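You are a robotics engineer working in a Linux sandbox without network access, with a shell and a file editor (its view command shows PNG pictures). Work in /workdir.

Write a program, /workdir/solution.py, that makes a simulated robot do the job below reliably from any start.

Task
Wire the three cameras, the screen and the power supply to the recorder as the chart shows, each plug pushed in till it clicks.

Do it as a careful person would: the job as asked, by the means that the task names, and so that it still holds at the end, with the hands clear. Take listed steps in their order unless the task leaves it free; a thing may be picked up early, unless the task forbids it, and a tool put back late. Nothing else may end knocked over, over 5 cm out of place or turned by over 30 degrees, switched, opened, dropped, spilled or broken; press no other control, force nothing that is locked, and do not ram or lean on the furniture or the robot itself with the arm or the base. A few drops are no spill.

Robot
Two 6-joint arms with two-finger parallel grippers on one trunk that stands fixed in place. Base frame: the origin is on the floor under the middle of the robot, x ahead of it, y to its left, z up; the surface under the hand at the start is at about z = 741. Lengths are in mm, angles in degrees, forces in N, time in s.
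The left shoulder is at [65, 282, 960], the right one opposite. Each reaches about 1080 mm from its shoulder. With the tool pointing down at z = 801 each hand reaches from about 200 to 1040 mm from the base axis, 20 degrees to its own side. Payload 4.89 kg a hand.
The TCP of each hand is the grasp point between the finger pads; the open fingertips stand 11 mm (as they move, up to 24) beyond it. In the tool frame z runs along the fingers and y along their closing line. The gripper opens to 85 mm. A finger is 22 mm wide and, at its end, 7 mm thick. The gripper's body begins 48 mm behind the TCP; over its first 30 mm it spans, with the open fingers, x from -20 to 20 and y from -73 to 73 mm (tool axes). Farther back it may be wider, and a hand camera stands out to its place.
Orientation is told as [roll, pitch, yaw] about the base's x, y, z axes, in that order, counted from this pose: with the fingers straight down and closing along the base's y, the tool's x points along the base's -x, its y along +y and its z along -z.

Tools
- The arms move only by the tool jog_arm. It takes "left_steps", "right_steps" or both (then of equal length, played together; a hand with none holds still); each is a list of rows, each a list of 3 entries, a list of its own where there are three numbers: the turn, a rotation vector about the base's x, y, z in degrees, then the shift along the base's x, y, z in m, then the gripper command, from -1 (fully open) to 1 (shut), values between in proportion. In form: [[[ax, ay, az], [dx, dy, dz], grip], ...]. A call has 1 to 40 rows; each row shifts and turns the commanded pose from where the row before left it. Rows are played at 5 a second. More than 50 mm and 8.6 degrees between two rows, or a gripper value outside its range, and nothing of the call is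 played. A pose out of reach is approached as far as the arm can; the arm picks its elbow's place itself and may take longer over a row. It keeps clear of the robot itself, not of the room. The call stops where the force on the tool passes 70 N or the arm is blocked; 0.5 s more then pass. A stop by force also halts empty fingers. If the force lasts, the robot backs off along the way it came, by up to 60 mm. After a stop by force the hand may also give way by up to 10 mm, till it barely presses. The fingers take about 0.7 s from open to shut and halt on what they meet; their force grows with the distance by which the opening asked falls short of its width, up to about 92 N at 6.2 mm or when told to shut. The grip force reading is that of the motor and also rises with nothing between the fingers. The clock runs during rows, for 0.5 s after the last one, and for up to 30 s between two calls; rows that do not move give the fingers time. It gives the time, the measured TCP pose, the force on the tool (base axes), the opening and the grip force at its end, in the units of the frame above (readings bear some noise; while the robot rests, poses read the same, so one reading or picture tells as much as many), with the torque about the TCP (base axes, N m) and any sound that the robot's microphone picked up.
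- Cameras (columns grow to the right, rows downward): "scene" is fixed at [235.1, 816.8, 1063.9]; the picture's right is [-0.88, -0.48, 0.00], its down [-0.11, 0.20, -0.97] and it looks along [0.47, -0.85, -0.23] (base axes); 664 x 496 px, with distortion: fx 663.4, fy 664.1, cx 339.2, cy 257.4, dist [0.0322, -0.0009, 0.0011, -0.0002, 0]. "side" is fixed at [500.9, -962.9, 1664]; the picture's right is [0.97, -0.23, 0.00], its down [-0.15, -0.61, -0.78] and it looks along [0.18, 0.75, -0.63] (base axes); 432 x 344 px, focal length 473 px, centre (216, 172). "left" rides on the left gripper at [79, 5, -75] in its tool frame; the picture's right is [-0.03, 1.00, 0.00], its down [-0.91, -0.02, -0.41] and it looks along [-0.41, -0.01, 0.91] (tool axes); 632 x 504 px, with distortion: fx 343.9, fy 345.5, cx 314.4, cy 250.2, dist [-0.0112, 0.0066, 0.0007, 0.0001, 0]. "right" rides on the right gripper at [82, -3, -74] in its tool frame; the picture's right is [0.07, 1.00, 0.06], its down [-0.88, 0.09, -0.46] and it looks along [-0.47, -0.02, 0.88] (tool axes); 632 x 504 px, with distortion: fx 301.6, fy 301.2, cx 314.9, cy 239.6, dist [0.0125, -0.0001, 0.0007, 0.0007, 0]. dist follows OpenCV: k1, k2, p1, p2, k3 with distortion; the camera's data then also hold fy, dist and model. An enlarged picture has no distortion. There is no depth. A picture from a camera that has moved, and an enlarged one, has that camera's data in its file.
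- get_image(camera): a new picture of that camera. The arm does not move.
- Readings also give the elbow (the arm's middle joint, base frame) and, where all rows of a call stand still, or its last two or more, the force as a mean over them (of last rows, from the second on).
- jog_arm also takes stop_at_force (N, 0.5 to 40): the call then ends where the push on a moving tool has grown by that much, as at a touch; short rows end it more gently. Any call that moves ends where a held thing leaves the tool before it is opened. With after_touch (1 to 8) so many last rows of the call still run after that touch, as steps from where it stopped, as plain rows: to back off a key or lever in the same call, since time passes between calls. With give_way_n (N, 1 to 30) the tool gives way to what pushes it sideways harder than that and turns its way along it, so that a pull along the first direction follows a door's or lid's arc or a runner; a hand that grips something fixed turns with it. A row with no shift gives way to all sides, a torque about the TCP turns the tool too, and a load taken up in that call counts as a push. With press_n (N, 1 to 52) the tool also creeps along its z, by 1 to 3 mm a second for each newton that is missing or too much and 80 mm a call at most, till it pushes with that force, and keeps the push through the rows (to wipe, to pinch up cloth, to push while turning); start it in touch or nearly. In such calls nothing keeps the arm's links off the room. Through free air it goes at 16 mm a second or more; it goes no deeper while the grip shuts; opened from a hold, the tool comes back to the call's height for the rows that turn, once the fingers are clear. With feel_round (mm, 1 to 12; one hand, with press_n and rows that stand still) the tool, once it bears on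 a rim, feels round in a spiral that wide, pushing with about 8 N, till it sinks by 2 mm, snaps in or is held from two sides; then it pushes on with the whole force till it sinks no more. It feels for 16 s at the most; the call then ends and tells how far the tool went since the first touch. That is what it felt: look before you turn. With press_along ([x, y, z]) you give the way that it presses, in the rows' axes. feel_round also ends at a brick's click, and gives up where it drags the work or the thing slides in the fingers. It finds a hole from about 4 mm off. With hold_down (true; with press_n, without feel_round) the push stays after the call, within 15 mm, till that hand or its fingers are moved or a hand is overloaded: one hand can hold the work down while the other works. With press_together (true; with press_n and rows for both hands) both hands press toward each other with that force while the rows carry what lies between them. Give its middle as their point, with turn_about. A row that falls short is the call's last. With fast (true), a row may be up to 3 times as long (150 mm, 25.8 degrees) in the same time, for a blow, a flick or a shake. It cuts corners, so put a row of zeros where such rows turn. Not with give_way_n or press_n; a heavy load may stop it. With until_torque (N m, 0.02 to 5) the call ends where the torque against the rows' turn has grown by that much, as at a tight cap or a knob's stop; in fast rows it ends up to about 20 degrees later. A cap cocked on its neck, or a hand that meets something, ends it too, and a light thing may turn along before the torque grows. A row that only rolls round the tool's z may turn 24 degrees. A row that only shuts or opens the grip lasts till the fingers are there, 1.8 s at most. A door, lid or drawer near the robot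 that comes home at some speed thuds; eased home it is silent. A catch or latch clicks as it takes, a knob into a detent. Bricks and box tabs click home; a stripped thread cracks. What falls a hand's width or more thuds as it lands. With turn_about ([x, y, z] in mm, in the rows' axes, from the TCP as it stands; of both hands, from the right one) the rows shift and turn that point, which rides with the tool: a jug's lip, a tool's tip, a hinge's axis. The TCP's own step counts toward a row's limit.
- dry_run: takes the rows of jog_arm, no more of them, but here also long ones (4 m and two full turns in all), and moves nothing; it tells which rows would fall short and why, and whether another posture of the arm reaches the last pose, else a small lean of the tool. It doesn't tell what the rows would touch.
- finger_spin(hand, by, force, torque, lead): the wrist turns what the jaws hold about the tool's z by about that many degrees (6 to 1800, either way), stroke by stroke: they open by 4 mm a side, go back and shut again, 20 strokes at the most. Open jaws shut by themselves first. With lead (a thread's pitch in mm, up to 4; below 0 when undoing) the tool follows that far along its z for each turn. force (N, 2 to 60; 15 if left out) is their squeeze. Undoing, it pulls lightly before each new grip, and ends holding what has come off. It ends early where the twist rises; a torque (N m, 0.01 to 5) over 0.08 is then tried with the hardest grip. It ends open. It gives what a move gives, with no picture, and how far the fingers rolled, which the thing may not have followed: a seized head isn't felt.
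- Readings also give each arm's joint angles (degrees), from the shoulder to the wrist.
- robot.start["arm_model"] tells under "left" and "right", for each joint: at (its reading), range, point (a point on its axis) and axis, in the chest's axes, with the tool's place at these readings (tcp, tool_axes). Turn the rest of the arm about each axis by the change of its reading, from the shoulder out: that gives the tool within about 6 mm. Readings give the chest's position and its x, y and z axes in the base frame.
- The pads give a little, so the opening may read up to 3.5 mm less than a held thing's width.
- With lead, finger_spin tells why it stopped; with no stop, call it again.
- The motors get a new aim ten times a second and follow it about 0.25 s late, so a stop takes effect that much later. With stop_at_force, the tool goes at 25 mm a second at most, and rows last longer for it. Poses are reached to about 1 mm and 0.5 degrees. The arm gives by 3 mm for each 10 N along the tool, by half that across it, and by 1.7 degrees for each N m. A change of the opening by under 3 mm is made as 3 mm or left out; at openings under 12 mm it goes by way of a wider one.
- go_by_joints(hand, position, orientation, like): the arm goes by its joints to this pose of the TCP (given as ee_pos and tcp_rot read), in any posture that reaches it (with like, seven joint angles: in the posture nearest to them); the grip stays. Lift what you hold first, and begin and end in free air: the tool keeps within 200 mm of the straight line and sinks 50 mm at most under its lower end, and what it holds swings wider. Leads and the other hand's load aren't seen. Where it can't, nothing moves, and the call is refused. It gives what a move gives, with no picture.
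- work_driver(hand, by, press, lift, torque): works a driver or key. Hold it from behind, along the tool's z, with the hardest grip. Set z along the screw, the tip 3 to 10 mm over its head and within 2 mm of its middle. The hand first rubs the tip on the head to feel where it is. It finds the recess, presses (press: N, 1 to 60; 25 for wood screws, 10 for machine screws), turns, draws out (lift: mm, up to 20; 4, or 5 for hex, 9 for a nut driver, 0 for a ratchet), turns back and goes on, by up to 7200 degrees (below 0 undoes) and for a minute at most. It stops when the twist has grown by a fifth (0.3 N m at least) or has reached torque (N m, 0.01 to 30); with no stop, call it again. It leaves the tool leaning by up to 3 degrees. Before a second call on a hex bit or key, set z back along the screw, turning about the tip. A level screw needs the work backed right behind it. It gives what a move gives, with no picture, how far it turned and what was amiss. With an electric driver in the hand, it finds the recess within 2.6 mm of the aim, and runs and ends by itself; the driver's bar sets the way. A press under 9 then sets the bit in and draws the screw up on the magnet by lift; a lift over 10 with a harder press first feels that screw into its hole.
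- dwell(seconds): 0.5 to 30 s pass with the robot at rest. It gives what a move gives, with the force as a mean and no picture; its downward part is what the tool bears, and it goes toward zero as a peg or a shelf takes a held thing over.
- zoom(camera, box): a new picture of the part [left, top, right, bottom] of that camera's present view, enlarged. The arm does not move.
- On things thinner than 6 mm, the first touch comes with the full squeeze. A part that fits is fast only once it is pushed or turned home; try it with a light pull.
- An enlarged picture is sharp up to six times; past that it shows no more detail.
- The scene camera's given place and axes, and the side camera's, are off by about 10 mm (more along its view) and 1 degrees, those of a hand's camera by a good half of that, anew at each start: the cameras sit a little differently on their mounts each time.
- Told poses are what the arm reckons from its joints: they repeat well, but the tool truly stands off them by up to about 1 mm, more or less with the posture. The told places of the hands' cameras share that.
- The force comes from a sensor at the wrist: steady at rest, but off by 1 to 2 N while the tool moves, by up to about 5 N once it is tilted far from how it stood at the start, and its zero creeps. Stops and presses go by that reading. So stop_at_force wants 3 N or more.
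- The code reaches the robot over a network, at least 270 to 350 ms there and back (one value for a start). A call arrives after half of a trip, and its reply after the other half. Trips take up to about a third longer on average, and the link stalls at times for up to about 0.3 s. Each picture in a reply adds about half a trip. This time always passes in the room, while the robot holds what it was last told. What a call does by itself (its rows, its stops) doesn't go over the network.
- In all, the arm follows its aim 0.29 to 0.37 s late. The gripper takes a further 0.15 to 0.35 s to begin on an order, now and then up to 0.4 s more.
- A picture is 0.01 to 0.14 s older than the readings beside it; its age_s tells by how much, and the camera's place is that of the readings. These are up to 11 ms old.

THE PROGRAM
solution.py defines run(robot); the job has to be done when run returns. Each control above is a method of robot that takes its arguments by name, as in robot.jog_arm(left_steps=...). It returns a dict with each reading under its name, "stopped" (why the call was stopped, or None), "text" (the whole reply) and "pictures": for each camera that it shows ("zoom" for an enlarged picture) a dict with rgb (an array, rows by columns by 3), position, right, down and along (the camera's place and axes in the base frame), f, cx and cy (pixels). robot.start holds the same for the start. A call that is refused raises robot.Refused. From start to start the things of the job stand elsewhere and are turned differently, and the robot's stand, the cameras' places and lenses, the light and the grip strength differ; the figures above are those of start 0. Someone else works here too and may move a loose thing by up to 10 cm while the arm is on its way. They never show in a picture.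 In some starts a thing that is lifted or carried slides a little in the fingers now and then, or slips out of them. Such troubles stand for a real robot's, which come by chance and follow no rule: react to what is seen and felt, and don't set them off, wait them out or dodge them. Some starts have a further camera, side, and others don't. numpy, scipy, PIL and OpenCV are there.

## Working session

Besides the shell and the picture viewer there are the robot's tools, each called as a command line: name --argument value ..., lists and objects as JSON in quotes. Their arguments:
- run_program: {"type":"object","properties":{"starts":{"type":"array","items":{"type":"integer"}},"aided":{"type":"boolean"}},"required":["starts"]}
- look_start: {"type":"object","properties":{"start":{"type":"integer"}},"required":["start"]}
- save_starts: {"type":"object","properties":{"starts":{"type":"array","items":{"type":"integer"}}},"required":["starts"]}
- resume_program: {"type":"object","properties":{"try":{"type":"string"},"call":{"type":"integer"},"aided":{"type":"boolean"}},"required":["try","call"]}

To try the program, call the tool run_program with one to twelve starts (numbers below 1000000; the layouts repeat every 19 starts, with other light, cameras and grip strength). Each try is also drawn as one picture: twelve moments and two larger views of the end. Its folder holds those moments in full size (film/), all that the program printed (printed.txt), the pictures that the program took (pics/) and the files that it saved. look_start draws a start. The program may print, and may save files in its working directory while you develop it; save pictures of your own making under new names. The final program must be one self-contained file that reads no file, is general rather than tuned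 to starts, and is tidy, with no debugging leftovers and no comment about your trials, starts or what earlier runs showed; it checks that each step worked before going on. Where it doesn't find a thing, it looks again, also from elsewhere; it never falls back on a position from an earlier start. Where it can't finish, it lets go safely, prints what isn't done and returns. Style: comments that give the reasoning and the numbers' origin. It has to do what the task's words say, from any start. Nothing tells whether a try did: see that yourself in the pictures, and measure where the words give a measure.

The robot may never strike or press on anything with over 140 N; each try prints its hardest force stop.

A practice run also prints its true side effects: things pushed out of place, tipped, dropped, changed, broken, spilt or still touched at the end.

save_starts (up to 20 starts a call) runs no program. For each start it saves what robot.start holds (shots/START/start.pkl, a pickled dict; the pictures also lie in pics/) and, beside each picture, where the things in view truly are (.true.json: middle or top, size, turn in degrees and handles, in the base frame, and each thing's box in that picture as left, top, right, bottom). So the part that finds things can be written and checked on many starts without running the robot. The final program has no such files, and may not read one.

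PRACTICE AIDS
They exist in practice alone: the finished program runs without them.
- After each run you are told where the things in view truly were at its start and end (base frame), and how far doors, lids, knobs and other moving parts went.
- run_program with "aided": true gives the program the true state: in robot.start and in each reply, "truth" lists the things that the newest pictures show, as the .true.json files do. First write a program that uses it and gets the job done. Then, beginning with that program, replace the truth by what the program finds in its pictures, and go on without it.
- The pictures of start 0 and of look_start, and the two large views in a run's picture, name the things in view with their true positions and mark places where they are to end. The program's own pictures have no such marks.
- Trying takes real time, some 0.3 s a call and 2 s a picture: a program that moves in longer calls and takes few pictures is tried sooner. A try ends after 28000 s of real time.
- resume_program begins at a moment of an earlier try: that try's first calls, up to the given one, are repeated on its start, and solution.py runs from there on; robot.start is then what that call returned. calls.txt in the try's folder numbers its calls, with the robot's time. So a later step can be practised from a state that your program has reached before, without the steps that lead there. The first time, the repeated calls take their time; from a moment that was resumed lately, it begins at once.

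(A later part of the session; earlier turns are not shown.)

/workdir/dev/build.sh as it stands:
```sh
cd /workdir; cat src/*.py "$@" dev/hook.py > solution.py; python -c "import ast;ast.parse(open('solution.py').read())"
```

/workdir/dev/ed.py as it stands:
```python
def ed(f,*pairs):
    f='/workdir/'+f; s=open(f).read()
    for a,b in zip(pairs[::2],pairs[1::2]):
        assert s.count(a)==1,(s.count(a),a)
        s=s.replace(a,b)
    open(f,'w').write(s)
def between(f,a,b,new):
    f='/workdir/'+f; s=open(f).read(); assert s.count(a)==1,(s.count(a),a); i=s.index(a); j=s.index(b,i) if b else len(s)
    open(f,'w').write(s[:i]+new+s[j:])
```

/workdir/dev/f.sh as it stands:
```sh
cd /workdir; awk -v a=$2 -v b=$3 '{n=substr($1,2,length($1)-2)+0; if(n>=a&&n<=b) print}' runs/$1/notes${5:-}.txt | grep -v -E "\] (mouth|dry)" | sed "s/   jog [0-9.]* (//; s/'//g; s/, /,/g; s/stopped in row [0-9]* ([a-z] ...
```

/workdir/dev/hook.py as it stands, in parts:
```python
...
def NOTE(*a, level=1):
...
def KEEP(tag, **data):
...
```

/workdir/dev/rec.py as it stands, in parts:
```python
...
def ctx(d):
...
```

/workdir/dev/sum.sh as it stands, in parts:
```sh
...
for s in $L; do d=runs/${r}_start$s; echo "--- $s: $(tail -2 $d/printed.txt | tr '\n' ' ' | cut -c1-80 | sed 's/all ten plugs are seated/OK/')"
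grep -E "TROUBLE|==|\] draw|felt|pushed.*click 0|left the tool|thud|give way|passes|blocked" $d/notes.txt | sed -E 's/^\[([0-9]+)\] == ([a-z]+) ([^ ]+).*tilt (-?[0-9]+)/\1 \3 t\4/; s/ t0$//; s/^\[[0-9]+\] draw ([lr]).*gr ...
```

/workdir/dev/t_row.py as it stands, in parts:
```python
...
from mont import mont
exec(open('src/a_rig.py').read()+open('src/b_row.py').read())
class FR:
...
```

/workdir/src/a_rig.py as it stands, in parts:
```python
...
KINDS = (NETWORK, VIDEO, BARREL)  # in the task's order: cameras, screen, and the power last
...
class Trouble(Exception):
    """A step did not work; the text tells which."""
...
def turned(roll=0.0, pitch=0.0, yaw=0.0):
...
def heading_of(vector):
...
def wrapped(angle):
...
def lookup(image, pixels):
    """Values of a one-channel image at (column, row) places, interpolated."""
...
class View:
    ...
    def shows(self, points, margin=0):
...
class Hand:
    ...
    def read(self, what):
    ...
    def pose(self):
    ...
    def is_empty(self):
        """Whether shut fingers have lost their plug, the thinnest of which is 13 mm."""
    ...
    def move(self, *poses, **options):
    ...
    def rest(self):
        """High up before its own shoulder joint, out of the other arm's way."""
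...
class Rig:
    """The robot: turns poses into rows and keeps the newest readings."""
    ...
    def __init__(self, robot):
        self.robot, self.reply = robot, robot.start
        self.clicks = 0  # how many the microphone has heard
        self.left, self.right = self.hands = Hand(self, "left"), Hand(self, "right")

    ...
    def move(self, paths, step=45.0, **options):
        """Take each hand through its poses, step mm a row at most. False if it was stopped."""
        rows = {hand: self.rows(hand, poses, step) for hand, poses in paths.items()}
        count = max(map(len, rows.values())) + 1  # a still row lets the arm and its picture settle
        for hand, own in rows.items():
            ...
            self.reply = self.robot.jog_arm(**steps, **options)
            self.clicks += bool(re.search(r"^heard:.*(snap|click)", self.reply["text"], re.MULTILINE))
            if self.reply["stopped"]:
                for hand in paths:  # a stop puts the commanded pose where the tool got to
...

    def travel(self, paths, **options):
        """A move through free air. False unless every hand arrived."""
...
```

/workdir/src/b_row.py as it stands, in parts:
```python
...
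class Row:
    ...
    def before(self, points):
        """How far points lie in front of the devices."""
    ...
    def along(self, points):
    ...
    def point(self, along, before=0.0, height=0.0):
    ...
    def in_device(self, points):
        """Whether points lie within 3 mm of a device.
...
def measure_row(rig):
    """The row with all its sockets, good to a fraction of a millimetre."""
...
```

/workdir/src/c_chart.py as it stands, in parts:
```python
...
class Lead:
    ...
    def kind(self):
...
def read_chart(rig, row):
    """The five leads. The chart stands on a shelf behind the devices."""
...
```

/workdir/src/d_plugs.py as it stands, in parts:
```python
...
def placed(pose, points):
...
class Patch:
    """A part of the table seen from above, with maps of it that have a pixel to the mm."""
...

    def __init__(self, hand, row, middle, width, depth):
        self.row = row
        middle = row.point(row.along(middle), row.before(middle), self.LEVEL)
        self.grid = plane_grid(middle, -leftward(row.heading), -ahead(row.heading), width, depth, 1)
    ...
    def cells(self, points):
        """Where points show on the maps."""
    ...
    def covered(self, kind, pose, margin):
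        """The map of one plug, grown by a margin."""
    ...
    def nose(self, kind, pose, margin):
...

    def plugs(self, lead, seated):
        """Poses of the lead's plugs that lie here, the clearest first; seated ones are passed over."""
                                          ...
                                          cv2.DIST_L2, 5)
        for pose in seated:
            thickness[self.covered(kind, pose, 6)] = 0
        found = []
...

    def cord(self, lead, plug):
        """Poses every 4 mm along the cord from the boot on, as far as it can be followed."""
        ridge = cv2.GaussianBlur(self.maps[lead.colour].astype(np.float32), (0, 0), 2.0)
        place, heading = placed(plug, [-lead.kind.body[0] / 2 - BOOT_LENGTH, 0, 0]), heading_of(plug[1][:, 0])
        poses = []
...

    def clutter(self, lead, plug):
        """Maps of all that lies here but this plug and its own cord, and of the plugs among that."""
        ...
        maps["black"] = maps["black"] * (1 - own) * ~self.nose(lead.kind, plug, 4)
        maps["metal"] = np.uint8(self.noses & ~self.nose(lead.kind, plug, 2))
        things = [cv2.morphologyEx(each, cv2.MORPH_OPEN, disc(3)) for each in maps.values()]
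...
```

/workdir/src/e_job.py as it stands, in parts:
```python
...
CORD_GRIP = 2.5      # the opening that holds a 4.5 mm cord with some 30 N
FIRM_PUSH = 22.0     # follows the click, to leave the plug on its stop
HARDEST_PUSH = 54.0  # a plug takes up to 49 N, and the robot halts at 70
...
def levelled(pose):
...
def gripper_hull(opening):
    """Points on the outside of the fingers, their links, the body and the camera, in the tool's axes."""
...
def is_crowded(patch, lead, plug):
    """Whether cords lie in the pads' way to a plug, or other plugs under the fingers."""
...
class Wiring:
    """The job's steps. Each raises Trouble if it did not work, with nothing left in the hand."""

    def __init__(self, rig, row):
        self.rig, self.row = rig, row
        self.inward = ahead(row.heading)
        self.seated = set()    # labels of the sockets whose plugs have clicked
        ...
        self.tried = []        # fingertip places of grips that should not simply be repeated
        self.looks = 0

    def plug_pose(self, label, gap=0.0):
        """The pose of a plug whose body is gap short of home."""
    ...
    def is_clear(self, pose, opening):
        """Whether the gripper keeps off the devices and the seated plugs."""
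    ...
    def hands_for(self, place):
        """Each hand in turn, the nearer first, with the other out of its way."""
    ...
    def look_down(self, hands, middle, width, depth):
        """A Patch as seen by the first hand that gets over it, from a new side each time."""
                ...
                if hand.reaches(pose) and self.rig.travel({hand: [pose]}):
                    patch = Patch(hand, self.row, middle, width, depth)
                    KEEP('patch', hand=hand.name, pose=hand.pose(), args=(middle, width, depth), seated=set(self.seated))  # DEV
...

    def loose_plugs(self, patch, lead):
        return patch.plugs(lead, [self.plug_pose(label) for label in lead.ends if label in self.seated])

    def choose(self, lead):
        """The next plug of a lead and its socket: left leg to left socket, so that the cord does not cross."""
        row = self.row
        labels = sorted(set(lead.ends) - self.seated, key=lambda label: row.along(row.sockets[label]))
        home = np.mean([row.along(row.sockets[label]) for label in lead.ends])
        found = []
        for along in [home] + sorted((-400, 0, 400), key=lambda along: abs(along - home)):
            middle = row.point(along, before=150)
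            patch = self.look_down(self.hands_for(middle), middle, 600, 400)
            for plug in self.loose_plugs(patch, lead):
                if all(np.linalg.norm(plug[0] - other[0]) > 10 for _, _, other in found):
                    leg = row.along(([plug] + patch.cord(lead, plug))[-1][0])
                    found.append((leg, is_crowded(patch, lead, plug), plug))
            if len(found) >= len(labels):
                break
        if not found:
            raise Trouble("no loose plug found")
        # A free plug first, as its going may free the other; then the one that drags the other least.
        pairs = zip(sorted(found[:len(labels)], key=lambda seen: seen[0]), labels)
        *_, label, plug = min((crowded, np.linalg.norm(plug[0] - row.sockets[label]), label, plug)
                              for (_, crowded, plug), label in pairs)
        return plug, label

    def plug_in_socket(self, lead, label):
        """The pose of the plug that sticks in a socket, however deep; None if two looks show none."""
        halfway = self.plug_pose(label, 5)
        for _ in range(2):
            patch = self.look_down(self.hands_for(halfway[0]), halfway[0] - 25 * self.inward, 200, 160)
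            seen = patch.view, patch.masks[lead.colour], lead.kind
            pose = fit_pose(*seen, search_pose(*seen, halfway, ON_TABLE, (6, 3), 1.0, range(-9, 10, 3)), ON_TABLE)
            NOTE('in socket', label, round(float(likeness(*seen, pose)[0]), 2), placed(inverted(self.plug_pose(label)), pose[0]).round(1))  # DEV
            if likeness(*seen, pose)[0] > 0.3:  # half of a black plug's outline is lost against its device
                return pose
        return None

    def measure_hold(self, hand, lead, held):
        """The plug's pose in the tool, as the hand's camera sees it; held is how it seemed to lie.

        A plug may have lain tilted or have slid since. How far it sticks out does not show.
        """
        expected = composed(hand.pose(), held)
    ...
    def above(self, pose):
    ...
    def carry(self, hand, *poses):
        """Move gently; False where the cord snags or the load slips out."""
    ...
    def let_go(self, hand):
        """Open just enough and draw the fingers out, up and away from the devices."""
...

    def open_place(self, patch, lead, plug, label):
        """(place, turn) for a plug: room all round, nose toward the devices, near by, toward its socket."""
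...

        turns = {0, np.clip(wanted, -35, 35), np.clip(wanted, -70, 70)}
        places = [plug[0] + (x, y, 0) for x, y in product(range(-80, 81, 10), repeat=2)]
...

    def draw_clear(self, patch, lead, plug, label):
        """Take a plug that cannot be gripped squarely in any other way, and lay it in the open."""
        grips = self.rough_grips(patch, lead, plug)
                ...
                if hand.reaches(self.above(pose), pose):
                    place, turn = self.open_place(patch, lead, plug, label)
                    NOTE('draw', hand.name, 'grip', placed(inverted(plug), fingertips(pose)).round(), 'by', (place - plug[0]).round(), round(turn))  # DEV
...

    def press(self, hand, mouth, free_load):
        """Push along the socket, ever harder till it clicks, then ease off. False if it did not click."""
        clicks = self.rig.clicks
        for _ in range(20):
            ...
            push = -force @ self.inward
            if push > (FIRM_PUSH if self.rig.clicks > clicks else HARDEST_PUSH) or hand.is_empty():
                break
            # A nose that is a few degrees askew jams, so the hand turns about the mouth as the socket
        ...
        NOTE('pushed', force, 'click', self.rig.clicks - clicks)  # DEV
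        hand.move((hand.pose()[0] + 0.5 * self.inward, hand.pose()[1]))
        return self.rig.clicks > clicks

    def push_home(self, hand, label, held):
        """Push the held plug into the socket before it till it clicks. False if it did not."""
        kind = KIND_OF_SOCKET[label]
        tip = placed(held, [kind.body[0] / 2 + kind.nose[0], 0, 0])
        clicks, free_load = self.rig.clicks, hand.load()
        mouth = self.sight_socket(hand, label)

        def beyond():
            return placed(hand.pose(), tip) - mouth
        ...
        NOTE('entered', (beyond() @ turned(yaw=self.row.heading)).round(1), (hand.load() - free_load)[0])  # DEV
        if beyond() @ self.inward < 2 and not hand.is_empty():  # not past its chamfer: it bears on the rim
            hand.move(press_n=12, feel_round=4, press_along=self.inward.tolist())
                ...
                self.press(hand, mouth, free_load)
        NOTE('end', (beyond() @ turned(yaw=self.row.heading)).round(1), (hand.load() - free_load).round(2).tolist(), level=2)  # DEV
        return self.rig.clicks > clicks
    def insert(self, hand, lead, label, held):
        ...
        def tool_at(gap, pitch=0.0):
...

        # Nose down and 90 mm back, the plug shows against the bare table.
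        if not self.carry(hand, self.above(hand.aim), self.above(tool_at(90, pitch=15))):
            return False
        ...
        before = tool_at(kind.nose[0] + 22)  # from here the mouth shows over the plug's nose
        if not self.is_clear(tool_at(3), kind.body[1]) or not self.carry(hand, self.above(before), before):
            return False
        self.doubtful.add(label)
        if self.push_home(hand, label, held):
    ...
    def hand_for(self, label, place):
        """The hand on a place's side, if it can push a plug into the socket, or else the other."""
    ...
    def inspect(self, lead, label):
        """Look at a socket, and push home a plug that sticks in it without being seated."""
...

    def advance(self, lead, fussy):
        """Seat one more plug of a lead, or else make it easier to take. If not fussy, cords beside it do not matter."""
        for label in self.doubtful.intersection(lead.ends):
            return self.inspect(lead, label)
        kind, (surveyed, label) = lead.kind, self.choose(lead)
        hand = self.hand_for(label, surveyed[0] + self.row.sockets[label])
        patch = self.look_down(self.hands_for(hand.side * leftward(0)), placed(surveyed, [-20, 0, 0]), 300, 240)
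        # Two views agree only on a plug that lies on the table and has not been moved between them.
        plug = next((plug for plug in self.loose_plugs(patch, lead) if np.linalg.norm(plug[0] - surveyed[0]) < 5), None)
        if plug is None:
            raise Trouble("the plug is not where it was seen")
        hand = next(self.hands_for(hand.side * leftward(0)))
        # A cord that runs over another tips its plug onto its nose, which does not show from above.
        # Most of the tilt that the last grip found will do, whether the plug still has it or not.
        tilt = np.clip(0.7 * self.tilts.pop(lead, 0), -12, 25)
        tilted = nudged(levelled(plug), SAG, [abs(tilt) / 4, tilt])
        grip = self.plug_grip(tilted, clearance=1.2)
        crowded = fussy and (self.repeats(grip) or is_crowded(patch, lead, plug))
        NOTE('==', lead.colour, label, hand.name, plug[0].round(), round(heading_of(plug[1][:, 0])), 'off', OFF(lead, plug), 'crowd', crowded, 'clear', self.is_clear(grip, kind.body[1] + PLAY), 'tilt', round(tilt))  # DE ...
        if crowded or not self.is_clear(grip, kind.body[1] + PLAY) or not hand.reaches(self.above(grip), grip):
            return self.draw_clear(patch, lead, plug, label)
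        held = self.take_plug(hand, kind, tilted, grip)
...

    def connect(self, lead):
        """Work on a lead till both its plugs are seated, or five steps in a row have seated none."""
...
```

View /workdir/v/a.png

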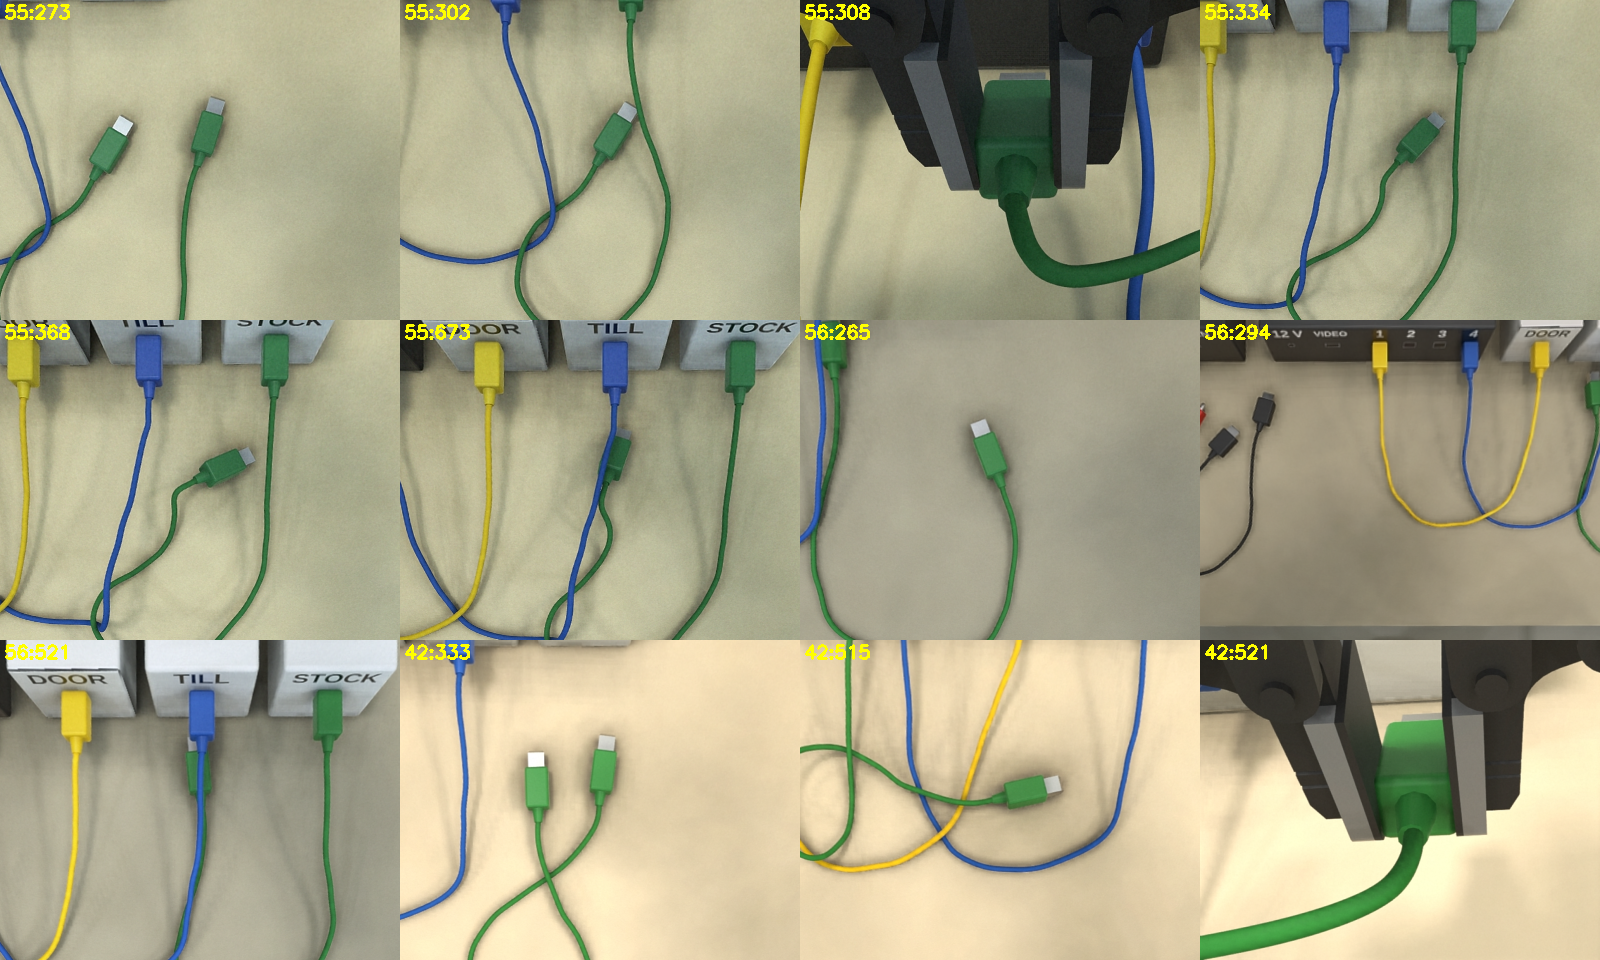

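```bash
cd /workdir && sh dev/f.sh 012_start42 269 312 135 2 | grep -v -E "\] (push |plug )"; sh dev/f.sh 012_start55 307 312 135 2 | grep -v -E "\] (push |plug )"; python dev/vp.py 012_start55 122 151 181 270 012_start42 287 303 318 330
```

```text
[269]r,[766.9,-222.4,807.8],[0.0,-19.6,1.5],F,[-0.4,0.2,0.3],w,16.7) []
[270]r,[775.2,-222.0,807.8],[-0.1,-19.6,1.3],F,[-2.6,-2.2,2.1],w,16.7) []
[270] entered [ 5.  -0.4  0.3] [-2.6 -2.5  1.6]
[271]r,[777.4,-221.9,807.8],[-0.1,-19.5,1.4],F,[-2.6,-1.6,1.7],w,16.7) []
[272]r,[778.5,-222.0,808.1],[-0.1,-19.4,1.4],F,[-4.8,-1.8,2.2],w,16.7) []
[273]r,[780.7,-221.9,807.9],[-0.1,-19.4,1.4],F,[-4.6,-1.6,1.6],w,16.7) []
[274]r,[782.8,-221.9,808.0],[-0.1,-19.4,1.4],F,[-4.5,-1.7,1.1],w,16.7) [heard: snap]
[275]r,[783.3,-221.9,808.0],[-0.1,-19.3,1.4],F,[-8.6,-1.6,1.7],w,16.7) []
[276]r,[783.5,-221.9,808.1],[-0.1,-19.1,1.4],F,[-15.4,-1.9,2.6],w,16.7) []
[277]r,[783.5,-221.8,808.2],[-0.2,-18.9,1.5],F,[-22.5,-2.8,3.7],w,16.7) []
[277] pushed [-22.5  -3.1   3.2] click 1
[278]r,[783.5,-221.8,808.1],[-0.2,-18.9,1.4],F,[-3.1,-2.7,2.6],w,16.7) []
[278] end [13.1 -0.4  0.1] [[-3.1,-3.0,2.1],[-0.03,-0.05,-0.03]]
[279]r,[783.5,-221.8,808.2],[-0.2,-18.9,1.4],F,[-0.3,0.0,0.6],w,24.1) []
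[280]r,[779.2,-220.9,837.0],[-0.2,-18.9,1.4],F,[0.2,0.0,0.1],w,24.1) []
[282]r,[621.8,-105.2,1181.8],[4.0,-0.2,1.6],F,[-0.3,-0.7,-0.2],w,24.1) []
[286]r,[729.4,-214.2,1021.7],[-4.0,0.1,1.6],F,[-0.5,-0.3,-0.1],w,24.1) []
[287] == green 3 right [ 747. -240.  756.] 1 off [-1.0,0.3,-0.4,0.0,0.0,-0.1] crowd True clear True tilt 0
[288] draw right grip [-52. -17.  -9.] by [-40.  60.   0.] 0
[289]r,[695.9,-255.4,833.2],[0.0,0.0,40.1],F,[0.1,0.0,0.1],w,16.0) []
[290]r,[695.7,-255.2,772.6],[0.0,0.0,40.1],F,[-0.1,-0.5,0.8],w,16.0) [: guard]
[291]r,[695.9,-255.2,773.7],[0.0,0.0,40.1],F,[0.1,-0.3,0.1],w,16.0) []
[292]r,[695.9,-255.3,773.8],[0.0,0.0,40.1],F,[-0.3,-0.5,0.0],w,3.1) []
[292] cord width 3.1 5.3
[293]r,[656.3,-196.3,797.5],[-0.1,0.1,40.5],F,[0.2,-1.0,-0.2],w,3.1) [heard: pop]
[294]r,[656.1,-196.2,775.3],[0.0,0.1,40.5],F,[0.1,0.0,0.2],w,3.1) []
[295]r,[656.2,-196.2,775.4],[-0.1,0.1,40.5],F,[-0.2,0.2,0.2],w,14.3) []
[296]r,[651.2,-196.2,834.0],[0.0,0.1,40.5],F,[-0.1,0.1,-0.3],w,14.3) []
[298]r,[622.2,-76.3,1183.7],[-0.2,-0.1,1.1],F,[-0.3,-0.3,-0.2],w,13.9) []
[302]r,[738.3,-190.5,1024.2],[4.0,0.0,1.3],F,[-0.1,0.0,-0.1],w,13.9) []
[303] == green 3 right [ 755. -180.  756.] -4 off [-1.3,0.2,-0.4,0.0,0.0,0.6] crowd False clear False tilt 0
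[304] draw right grip [-5.  0. -1.] by [-40.   0.   0.] 6
[305]r,[738.6,-178.1,833.6],[0.1,-29.8,-4.3],F,[-0.1,0.4,1.1],w,24.1) []
[306]r,[738.9,-178.3,775.5],[0.1,-29.8,-4.3],F,[0.2,0.3,1.2],w,24.1) []
[307]r,[738.9,-178.3,775.5],[0.1,-29.8,-4.3],F,[0.0,0.0,1.2],w,16.7) []
[307] cord width 16.7 37.0
[308]r,[698.9,-180.1,798.6],[0.1,-30.1,1.1],F,[0.4,0.8,0.6],w,16.7) []
[309]r,[698.9,-179.6,776.0],[0.1,-30.1,1.1],F,[0.4,0.0,0.7],w,16.7) []
[310]r,[698.9,-179.6,776.1],[0.1,-30.1,1.1],F,[0.2,0.3,0.9],w,24.1) []
[311]r,[693.8,-179.9,833.7],[0.1,-30.1,1.1],F,[0.5,0.5,0.1],w,24.1) []
[307]r,[706.7,-64.1,833.9],[-0.2,-4.9,-3.9],F,[-0.2,-1.2,-0.6],w,16.7) []
[308] hold [-0.2 -0.2] fit [0.3,0.3,0.6,-14.9,15.0,0.0]
[309]r,[683.6,-330.6,833.9],[0.0,-20.1,-35.8],F,[-0.6,-0.1,-1.5],w,17.3) []
[310]r,[683.5,-330.3,775.9],[0.0,-20.1,-35.7],F,[-1.8,-0.2,1.7],w,17.3) []
[311]r,[683.3,-330.1,775.7],[0.0,-20.0,-35.7],F,[-1.0,-0.3,1.2],w,24.3) []
[312]r,[679.2,-330.3,833.7],[0.0,-20.0,-35.7],F,[-0.5,-0.2,-2.0],w,24.3) []
[312] TROUBLE the plug did not go into 3
```

View /workdir/v/a.png

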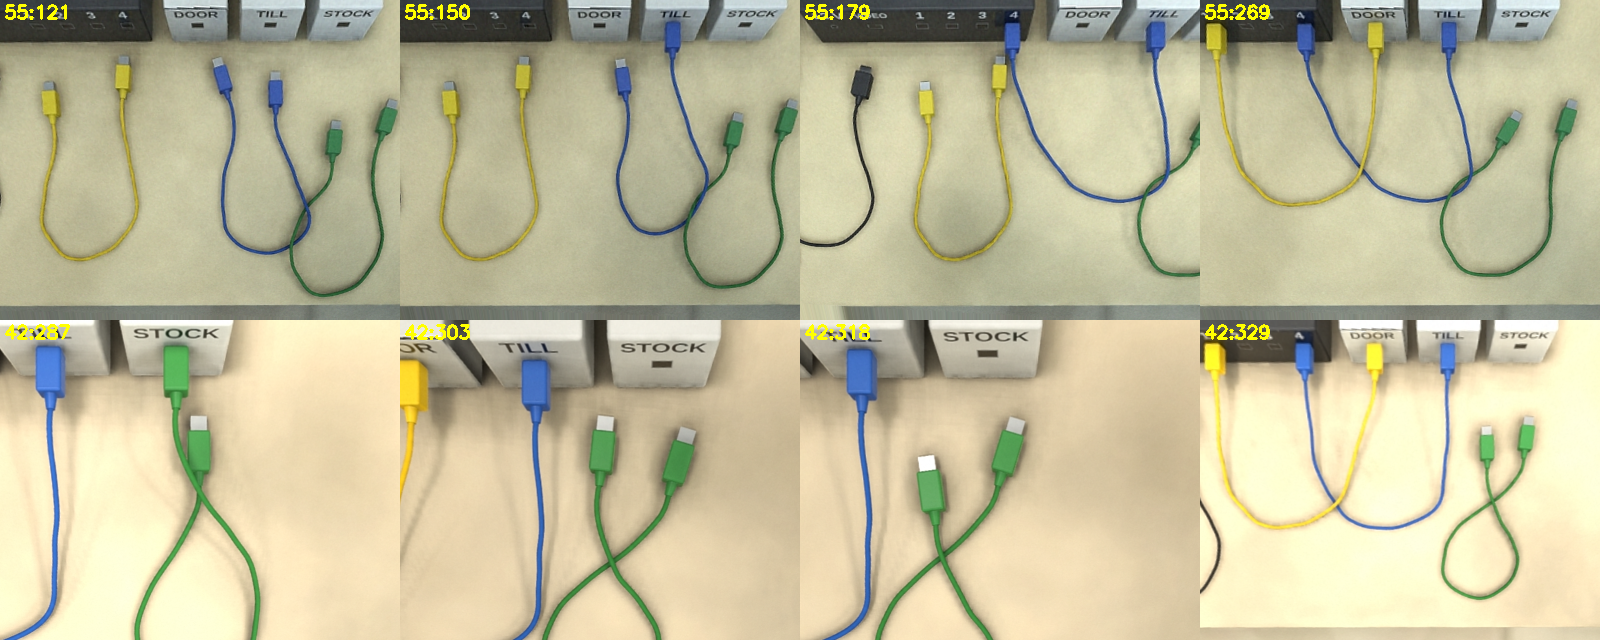

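```bash
cd /workdir && sh dev/f.sh 012_start55 384 466 125 | grep -v "^\[[0-9]*\][lr],"; python dev/tq.py 012_start55 452 463 | cut -c1-90; python - <<'E'
exec(open('/workdir/dev/rec.py').read())
S,L,K,r,row=ctx('012_start55')
print({k:(round(row.along(v),1),round(row.before(v),1),round(v[2],1)) for k,v in row.sockets.items()}, row.heading, r['left'], r['right'])
E
python dev/vp.py 012_start55 384 390 407 448
```

```text
[384] == black SCREEN left [793. 179. 757.] -3 off [0.6,-1.5,0.5,0.0,0.0,-0.6] crowd False clear True tilt 0
[388] width 20.8 short [ 0.9  1.4 -0.4]
[390] hold [  8.3 -30. ] fit [3.8,-0.5,7.2,15.3,14.0,0.2]
[394] TROUBLE the plug did not go into SCREEN
[401] == black SCREEN left [792. 183. 757.] 7 off [-1.3,2.4,0.5,0.0,0.0,9.9] crowd False clear True tilt -12
[405] width 21.3 short [ 0.2  1.4 -1.3]
[407] hold [-3.9 12. ] fit [-0.6,-1.0,0.1,-27.0,27.0,-0.7]
[412] entered [0.9 0.2 0.6] [ 1.2  0.1 -0.6]
[413] felt [1.5 0.3 0.3] [-9.3  4.5 -9.1]
[426] pushed [-56.5   8.2   0.4] click 0
[430] pushed [-26.2   6.8  -5.2] click 1
[442] == black VIDEO left [772.  81. 757.] -17 off [0.3,-1.3,0.5,0.0,0.0,-0.4] crowd False clear True tilt 0
[446] width 20.8 short [ 0.5  0.7 -0.5]
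[448] hold [-0.6 -0.5] fit [-0.4,-1.0,0.2,-14.7,15.0,0.1]
[450] sight VIDEO [0.02 0.32 0.36]
[453] entered [0.4 0.2 0.7] [ 1.5  0.8 -0.1]
[454] felt [2.8 0.8 0.3] [-1.7  0.7  0.7]
[462] pushed [-34.6   4.5   3.4] click 1
452 [-37.8   0.6  21.2] [0.0, -19.6, -4.0] [0. 0. 0.] M [0. 0. 0.] 
453 [-34.2   0.7  22.4] [0.1, -19.2, -4.1] [2. 0. 0.] M [ 0.03 -0.04  0.02] 
454 [-29.3   2.1  25.7] [0.6, -12.9, -6.0] [-1.  0.  1.] M [-0.11 -0.15  0.01] 
455 [-29.3   2.   25.7] [0.8, -12.9, -6.0] [-8.  1.  3.] M [-0.15 -0.16  0.02] 
456 [-29.3   1.9  25.6] [0.9, -13.0, -6.0] [-15.   1.   4.] M [-0.13 -0.17  0.05] 
457 [-29.5   1.9  25.4] [0.9, -13.4, -5.9] [-18.   3.   4.] M [-0.15 -0.14  0.02] 
458 [-29.5   1.8  25.3] [1.3, -13.5, -6.1] [-25.   4.   4.] M [-0.27 -0.19  0.04] 
459 [-29.3   1.7  25.3] [1.2, -13.6, -5.9] [-31.   4.   4.] M [-0.18 -0.2   0.08] 
460 [-29.6   1.8  25.3] [1.3, -13.9, -6.2] [-38.   4.   6.] M [-0.34 -0.2   0.07] 
461 [-27.2   1.9  24.3] [1.1, -15.0, -6.2] [-34.   3.   4.] M [-0.08 -0.18  0.08] 
462 [-25.9   1.7  24. ] [1.2, -15.4, -6.2] [-34.   2.   4.] M [-0.25 -0.24  0.1 ] snap
463 [-25.9   1.5  24.1] [1.3, -15.4, -6.1] [-3.  2.  0.] M [-0.39 -0.22  0.01] 

{'STOCK': (-329.1, -0.4, 791.2), 'TILL': (-244.4, -0.2, 791.0), 'DOOR': (-159.7, 0.1, 790.8), '4': (-78.1, 0.3, 790.7), '3': (-43.3, 0.5, 790.7), '2': (-8.5, 0.7, 790.6), '1': (26.3, 0.8, 790.6), 'POWER': (384.6, 0.1, 789.0), 'SCREEN': (243.8, -0.3, 788.8), '12 V': (128.3, -0.6, 788.5), 'VIDEO': (80.0, -0.9, 788.3)} -3.7098982304357424 [ 1.22 -4.47  3.01 -0.18  0.01  0.85] [-0.99  2.47 11.66  0.14  0.51  0.09]
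```

View /workdir/v/a.png

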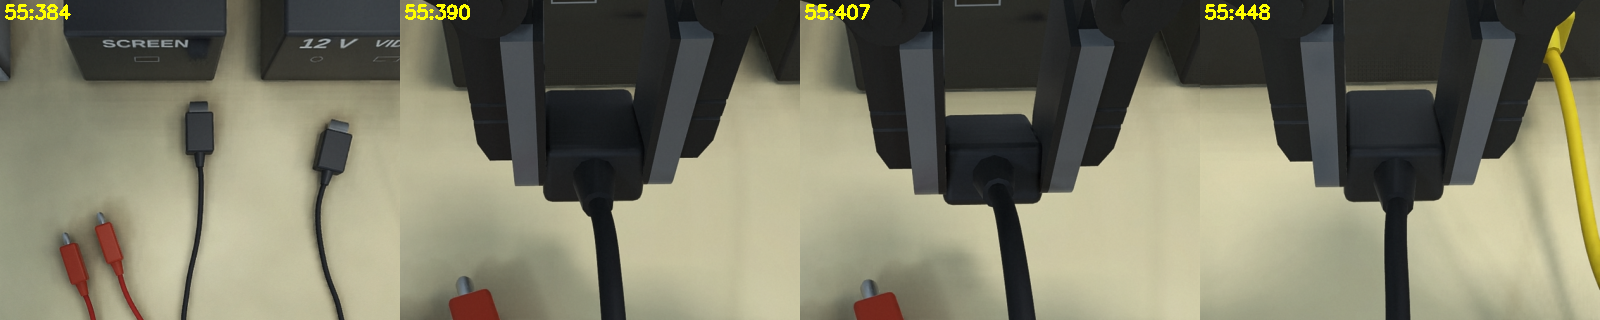

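```bash
cd /workdir && python - <<'E'
exec(open('dev/ed.py').read())
f='src/d_plugs.py'
ed(f,'''    def __init__(self, hand, row, middle, width, depth):
        self.row = row
''','''    def __init__(self, hand, row, seated, middle, width, depth):
        self.row, self.seated = row, seated  # {label: pose of its plug}
''',
'''    def plugs(self, lead, seated):''','''    def seated_plugs(self, lead):
        return [self.seated[label] for label in lead.ends if label in self.seated]

    def plugs(self, lead):''',
'''        for pose in seated:
''','''        for pose in self.seated_plugs(lead):
''')
between(f,'    def cord(self, lead, plug):','''        place, heading = placed(plug, [-lead''','''    def cord(self, lead, plug, loose=True):
        """Poses every 4 mm along the cord from the boot on, as far as it can be followed."""
        ridge = self.maps[lead.colour].astype(np.float32)
        for other_end in self.seated_plugs(lead) if loose else []:  # where the two cross, keep off that one
            ridge[self.cord_map(lead, other_end, loose=False)] *= 0.5
        ridge = cv2.GaussianBlur(ridge, (0, 0), 2.0)
''')
between(f,'    def clutter(self, lead, plug):','''        maps["metal"]''','''    def cord_map(self, lead, plug, loose=True):
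        places = [placed(plug, [-lead.kind.body[0] / 2, 0, 0])] + [place for place, _ in self.cord(lead, plug, loose)]
        line = np.round(self.cells(places)).astype(np.int32)
        return cv2.polylines(np.zeros(self.seen.shape, np.uint8), [line], False, 1, 9) > 0

    def clutter(self, lead, plug):
        """Maps of all that lies here but this plug and its own cord, and of the plugs among that."""
        own = self.covered(lead.kind, plug, 2) | self.cord_map(lead, plug)
        for other_end in self.seated_plugs(lead):
            own &= ~self.cord_map(lead, other_end, loose=False)
        maps = {**self.maps, lead.colour: self.maps[lead.colour] * ~own}
        # The plug's metal nose and the shade at its foot may look black.
        maps["black"] = maps["black"] * ~own * ~self.nose(lead.kind, plug, 4)
''')
ed('src/a_rig.py','''        self.clicks = 0  # how many the microphone has heard
''','''        self.clicks = self.pops = 0  # plugs that the microphone has heard go home, and come out
''','''            self.clicks += bool(re.search(r"^heard:.*(snap|click)", self.reply["text"], re.MULTILINE))
''','''            heard = " ".join(re.findall(r"^heard:.*", self.reply["text"], re.MULTILINE))
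            self.clicks += "snap" in heard or "click" in heard
            self.pops += "pop" in heard
''')
f='src/e_job.py'
ed(f,'''    def __init__(self, rig, row):
        self.rig, self.row = rig, row
''','''    def __init__(self, rig, row, leads):
        self.rig, self.row = rig, row
        # In the task's order, and the shorter spans first: a long one hangs across its neighbours' plugs.
        self.leads = sorted(leads, key=lambda lead: (KINDS.index(lead.kind), np.ptp(self.stations(lead.ends))))
        self.labels = {label for lead in leads for label in lead.ends}
''',
'''    def plug_pose(self, label, gap=0.0):''','''    def stations(self, labels):
        """How far along the row some sockets are."""
        return np.array([self.row.along(self.row.sockets[label]) for label in labels])

    def overhang(self, place, labels):
        """From 0 to 1, how much the plugs and cords of some sockets would hang over a place."""
        aside = np.abs(self.stations(labels) - self.row.along(place)).min()
        # The open gripper is 30 mm wide to each side at their height; a cord lands some 150 mm out.
        return np.clip((42 - aside) / 24, 0, 1) * np.clip((180 - self.row.before(place)) / 60, 0, 1)

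    def plug_pose(self, label, gap=0.0):''',
'''patch = Patch(hand, self.row, middle, width, depth)''','''seated = {label: self.plug_pose(label) for label in self.seated}
                    patch = Patch(hand, self.row, seated, middle, width, depth)''')
between(f,'    def loose_plugs(self','    def plug_in_socket(','''    def choose(self, lead):
        """The next plug of a lead and its socket: left leg to left socket, so that the cord does not cross."""
        row = self.row
        labels = sorted(set(lead.ends) - self.seated, key=lambda label: row.along(row.sockets[label]))
        home = self.stations(lead.ends).mean()
        found = []
        for along in [home] + sorted((-400, 0, 400), key=lambda along: abs(along - home)):
            middle = row.point(along, before=150)
            patch = self.look_down(self.hands_for(middle), middle, 600, 400)
            if along == home:
                self.survey = patch
            for plug in patch.plugs(lead):
                if all(np.linalg.norm(plug[0] - other[0]) > 15 for _, _, other in found):
                    leg = row.along(([plug] + patch.cord(lead, plug))[-1][0])
                    found.append((leg, is_crowded(patch, lead, plug), plug))
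            if len(found) >= len(labels):
                break
        if not found:
            raise Trouble("no loose plug found")
        # A free plug first, as its going may free the other; then one that lies before the other's
        # socket; then the one that drags the other least.
        pairs = zip(sorted(found[:len(labels)], key=lambda seen: seen[0]), labels, labels[::-1])
        *_, label, plug = min((crowded, self.overhang(plug[0], [other]) < 0.5,
                               np.linalg.norm(plug[0] - row.sockets[label]), label, plug)
                              for (_, crowded, plug), label, other in pairs)
        return plug, label

    def plugs_before(self, label, chosen):
        """(lead, pose) of the other loose plugs that this socket's plug and cord would hang over."""
        return [(lead, plug) for lead in self.leads if not self.seated.issuperset(lead.ends)
                for plug in self.survey.plugs(lead)
                if self.overhang(plug[0], [label]) > 0.5 and np.linalg.norm(plug[0] - chosen[0]) > 15]

    def close_up(self, lead, surveyed, hands):
        """A Patch round a plug and its pose there, or None for that if it no longer shows."""
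        patch = self.look_down(hands, placed(levelled(surveyed), [-20, 0, 0]), 300, 240)
        plugs = sorted(patch.plugs(lead), key=lambda plug: np.linalg.norm(plug[0] - surveyed[0]))
        return patch, next((plug for plug in plugs if np.linalg.norm(plug[0] - surveyed[0]) < 18), None)

''')
ed(f,'''        self.looks = 0

''','''        self.survey = None     # the newest Patch of the table before the present lead's sockets
        self.looks = 0

''')
between(f,'    def open_place(self','        turns = {0,','''    def open_place(self, patch, lead, plug):
        """(place, turn) for a plug: room all round and above, nose toward the devices, not far off."""
        crowd = cv2.GaussianBlur(np.maximum(sum(patch.clutter(lead, plug)), ~patch.seen), (0, 0), 5)
        around = np.array(list(product(range(-30, 25, 4), range(-32, 33, 4), [0])))
        heading = heading_of(plug[1][:, 0])
        wanted = wrapped(self.row.heading - heading)
        home = self.row.point(self.stations(lead.ends).mean(), before=130)

        def cost(choice):
            place, turn = choice
            return (4 * lookup(crowd, patch.cells(placed((place, turned(yaw=heading + turn)), around))).sum()
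                    + 100 * self.overhang(place, self.labels) + 2 * max(0, abs(self.row.before(place) - 180) - 80)
                    + 0.3 * abs(wanted - turn) + 0.5 * abs(np.linalg.norm(place - plug[0]) - 40)
                    + 0.2 * np.linalg.norm(place - home))

''')
ed(f,'def draw_clear(self, patch, lead, plug, label):','def draw_clear(self, patch, lead, plug):',
'"""Take a plug that cannot be gripped squarely in any other way, and lay it in the open."""','"""Take a plug in whatever way there is room for, and lay it in the open."""',
'self.open_place(patch, lead, plug, label)','self.open_place(patch, lead, plug)',
'''    def press(self, hand, mouth, free_load):
        """Push along the socket, ever harder till it clicks, then ease off. False if it did not click."""
''','''    def press(self, hand, tip, mouth, free_load):
        """Push along the socket, ever harder till it clicks, then ease off. False if the nose stays outside."""
''',
'''            if push > (FIRM_PUSH if self.rig.clicks > clicks else HARDEST_PUSH) or hand.is_empty():
''','''            inside = (placed(hand.pose(), tip) - mouth) @ self.inward > 2.5  # past the nose's chamfer
            if push > (HARDEST_PUSH if inside and self.rig.clicks == clicks else FIRM_PUSH) or hand.is_empty():
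''',
'''        hand.move((hand.pose()[0] + 0.5 * self.inward, hand.pose()[1]))
        return self.rig.clicks > clicks
''','''        hand.move((hand.pose()[0] + 0.5 * self.inward, hand.pose()[1]))
        return inside

    def feel_for_mouth(self, hand, tip):
        """Slide the nose round on the rim till it drops in, then undo the lean that this gives the hand."""
        axes = hand.aim[1]
        hand.move(press_n=10, feel_round=4, press_along=self.inward.tolist())
        hand.aim = hand.pose()
        NOTE('felt', hand.read('tcp_rot'))  # DEV
        hand.move((placed(hand.aim, tip) - axes @ tip + self.inward, axes))
''',
'''FIRM_PUSH = 22.0     # follows the click, to leave the plug on its stop''','''FIRM_PUSH = 24.0     # starts a nose into its socket, and after the click leaves the plug on its stop''',
'''        # Nose down and 90 mm back, the plug shows against the bare table.
        if not self.carry(hand, self.above(hand.aim), self.above(tool_at(90, pitch=15))):''','''        # Nose down and 110 mm back, the plug shows against the table, not against a dark device.
        if not self.carry(hand, self.above(hand.aim), self.above(tool_at(110, pitch=20))):''',
'''        if not self.is_clear(tool_at(3), kind.body[1]) or not self.carry(hand, self.above(before), before):
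            return False
''','''        if self.row.in_device(placed(tool_at(3), gripper_hull(kind.body[1]))).any():
            return False
        if not self.carry(hand, self.above(before), before):
            return False
''')
between(f,'''        if beyond() @ self.inward < 2 and not hand''','''        NOTE('end',''','''        inside = True
        for _ in range(3):  # easing off between two pushes frees a jam
            if self.rig.clicks > clicks or hand.is_empty():
                break
            if not inside:
                self.feel_for_mouth(hand, tip)
            inside = self.press(hand, tip, mouth, free_load)
''')
between(f,'    def advance(self','''        # A cord that runs over another''','''    def advance(self, lead, fussy):
        """Seat one more plug of a lead, or else make room for that. If not fussy, make do with less room."""
        for label in self.doubtful.intersection(lead.ends):
            return self.inspect(lead, label)
        kind, (surveyed, label) = lead.kind, self.choose(lead)
        for other, plug in self.plugs_before(label, surveyed) if fussy else []:
            patch, plug = self.close_up(other, plug, self.hands_for(plug[0]))
            if plug:
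                NOTE('== lane', other.colour, label, 'tilt 0')  # DEV
                return self.draw_clear(patch, other, plug)
        side = self.hand_for(label, surveyed[0] + self.row.sockets[label]).rest()[0]
        patch, plug = self.close_up(lead, surveyed, self.hands_for(side))
        if plug is None and fussy:
            raise Trouble("the plug is not where it was seen")
        if plug is None:  # it shows from the side only, under a cord
            return self.draw_clear(patch, lead, surveyed)
        hand = next(self.hands_for(side))
''')
ed(f,'return self.draw_clear(patch, lead, plug, label)','return self.draw_clear(patch, lead, plug)')
between(f,'    def connect(self',None,'''    def undone(self):
        return self.labels - self.seated | self.doubtful

    def connect(self, lead):
        """Work on a lead till both its plugs are seated, or eight steps in a row have seated none."""
        idle = 0
        for _ in range(24):  # a bound for the case that seating one end pulls the other out
            undone, pops = self.undone(), self.rig.pops
            if idle == 8 or undone.isdisjoint(lead.ends):
                return
            try:
                self.advance(lead, fussy=idle % 4 < 3)
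            except (Trouble, self.rig.robot.Refused) as trouble:
                print(f"{lead.colour} lead: {trouble}")
                NOTE('TROUBLE', trouble)  # DEV
                for hand in self.rig.hands:
                    if hand.opening <= CORD_GRIP:
                        self.let_go(hand)
            idle = 0 if self.undone() < undone else idle + 1
            if self.rig.pops > pops:
                self.doubtful |= self.seated

    def wire(self):
        """Connect the leads, then check every socket; repeat till a check has found nothing to do."""
        for _ in range(3):
            for lead in self.leads:
                self.connect(lead)
            clicks, self.doubtful = self.rig.clicks, set(self.labels)
            for lead in self.leads:
                self.connect(lead)
            if not self.undone() and self.rig.clicks == clicks:
                return


def run(robot):
    rig = Rig(robot)
    try:
        row = measure_row(rig)
        KEEP('row', foot=row.foot, heading=row.heading, sockets=row.sockets, left=rig.left.mount_error, right=rig.right.mount_error)  # DEV
        wiring = Wiring(rig, row, read_chart(rig, row))
    except (Trouble, robot.Refused) as trouble:
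        print(f"nothing is plugged in: {trouble}")
    else:
        wiring.wire()
        undone = ", ".join(sorted(wiring.undone()))
        print(f"not plugged in: {undone}" if undone else "all ten plugs are seated")
    rig.travel({hand: [hand.rest()] for hand in rig.hands})
''')
E
sed -i 's/left the tool|thud|give way/left the tool|thud|pop|give way/; s/(left the tool|thud|blocked)/(left the tool|thud|pop|blocked)/' dev/sum.sh; sh dev/build.sh; grep -n "loose_plugs" src/*.py
```

```text
(no output)
```

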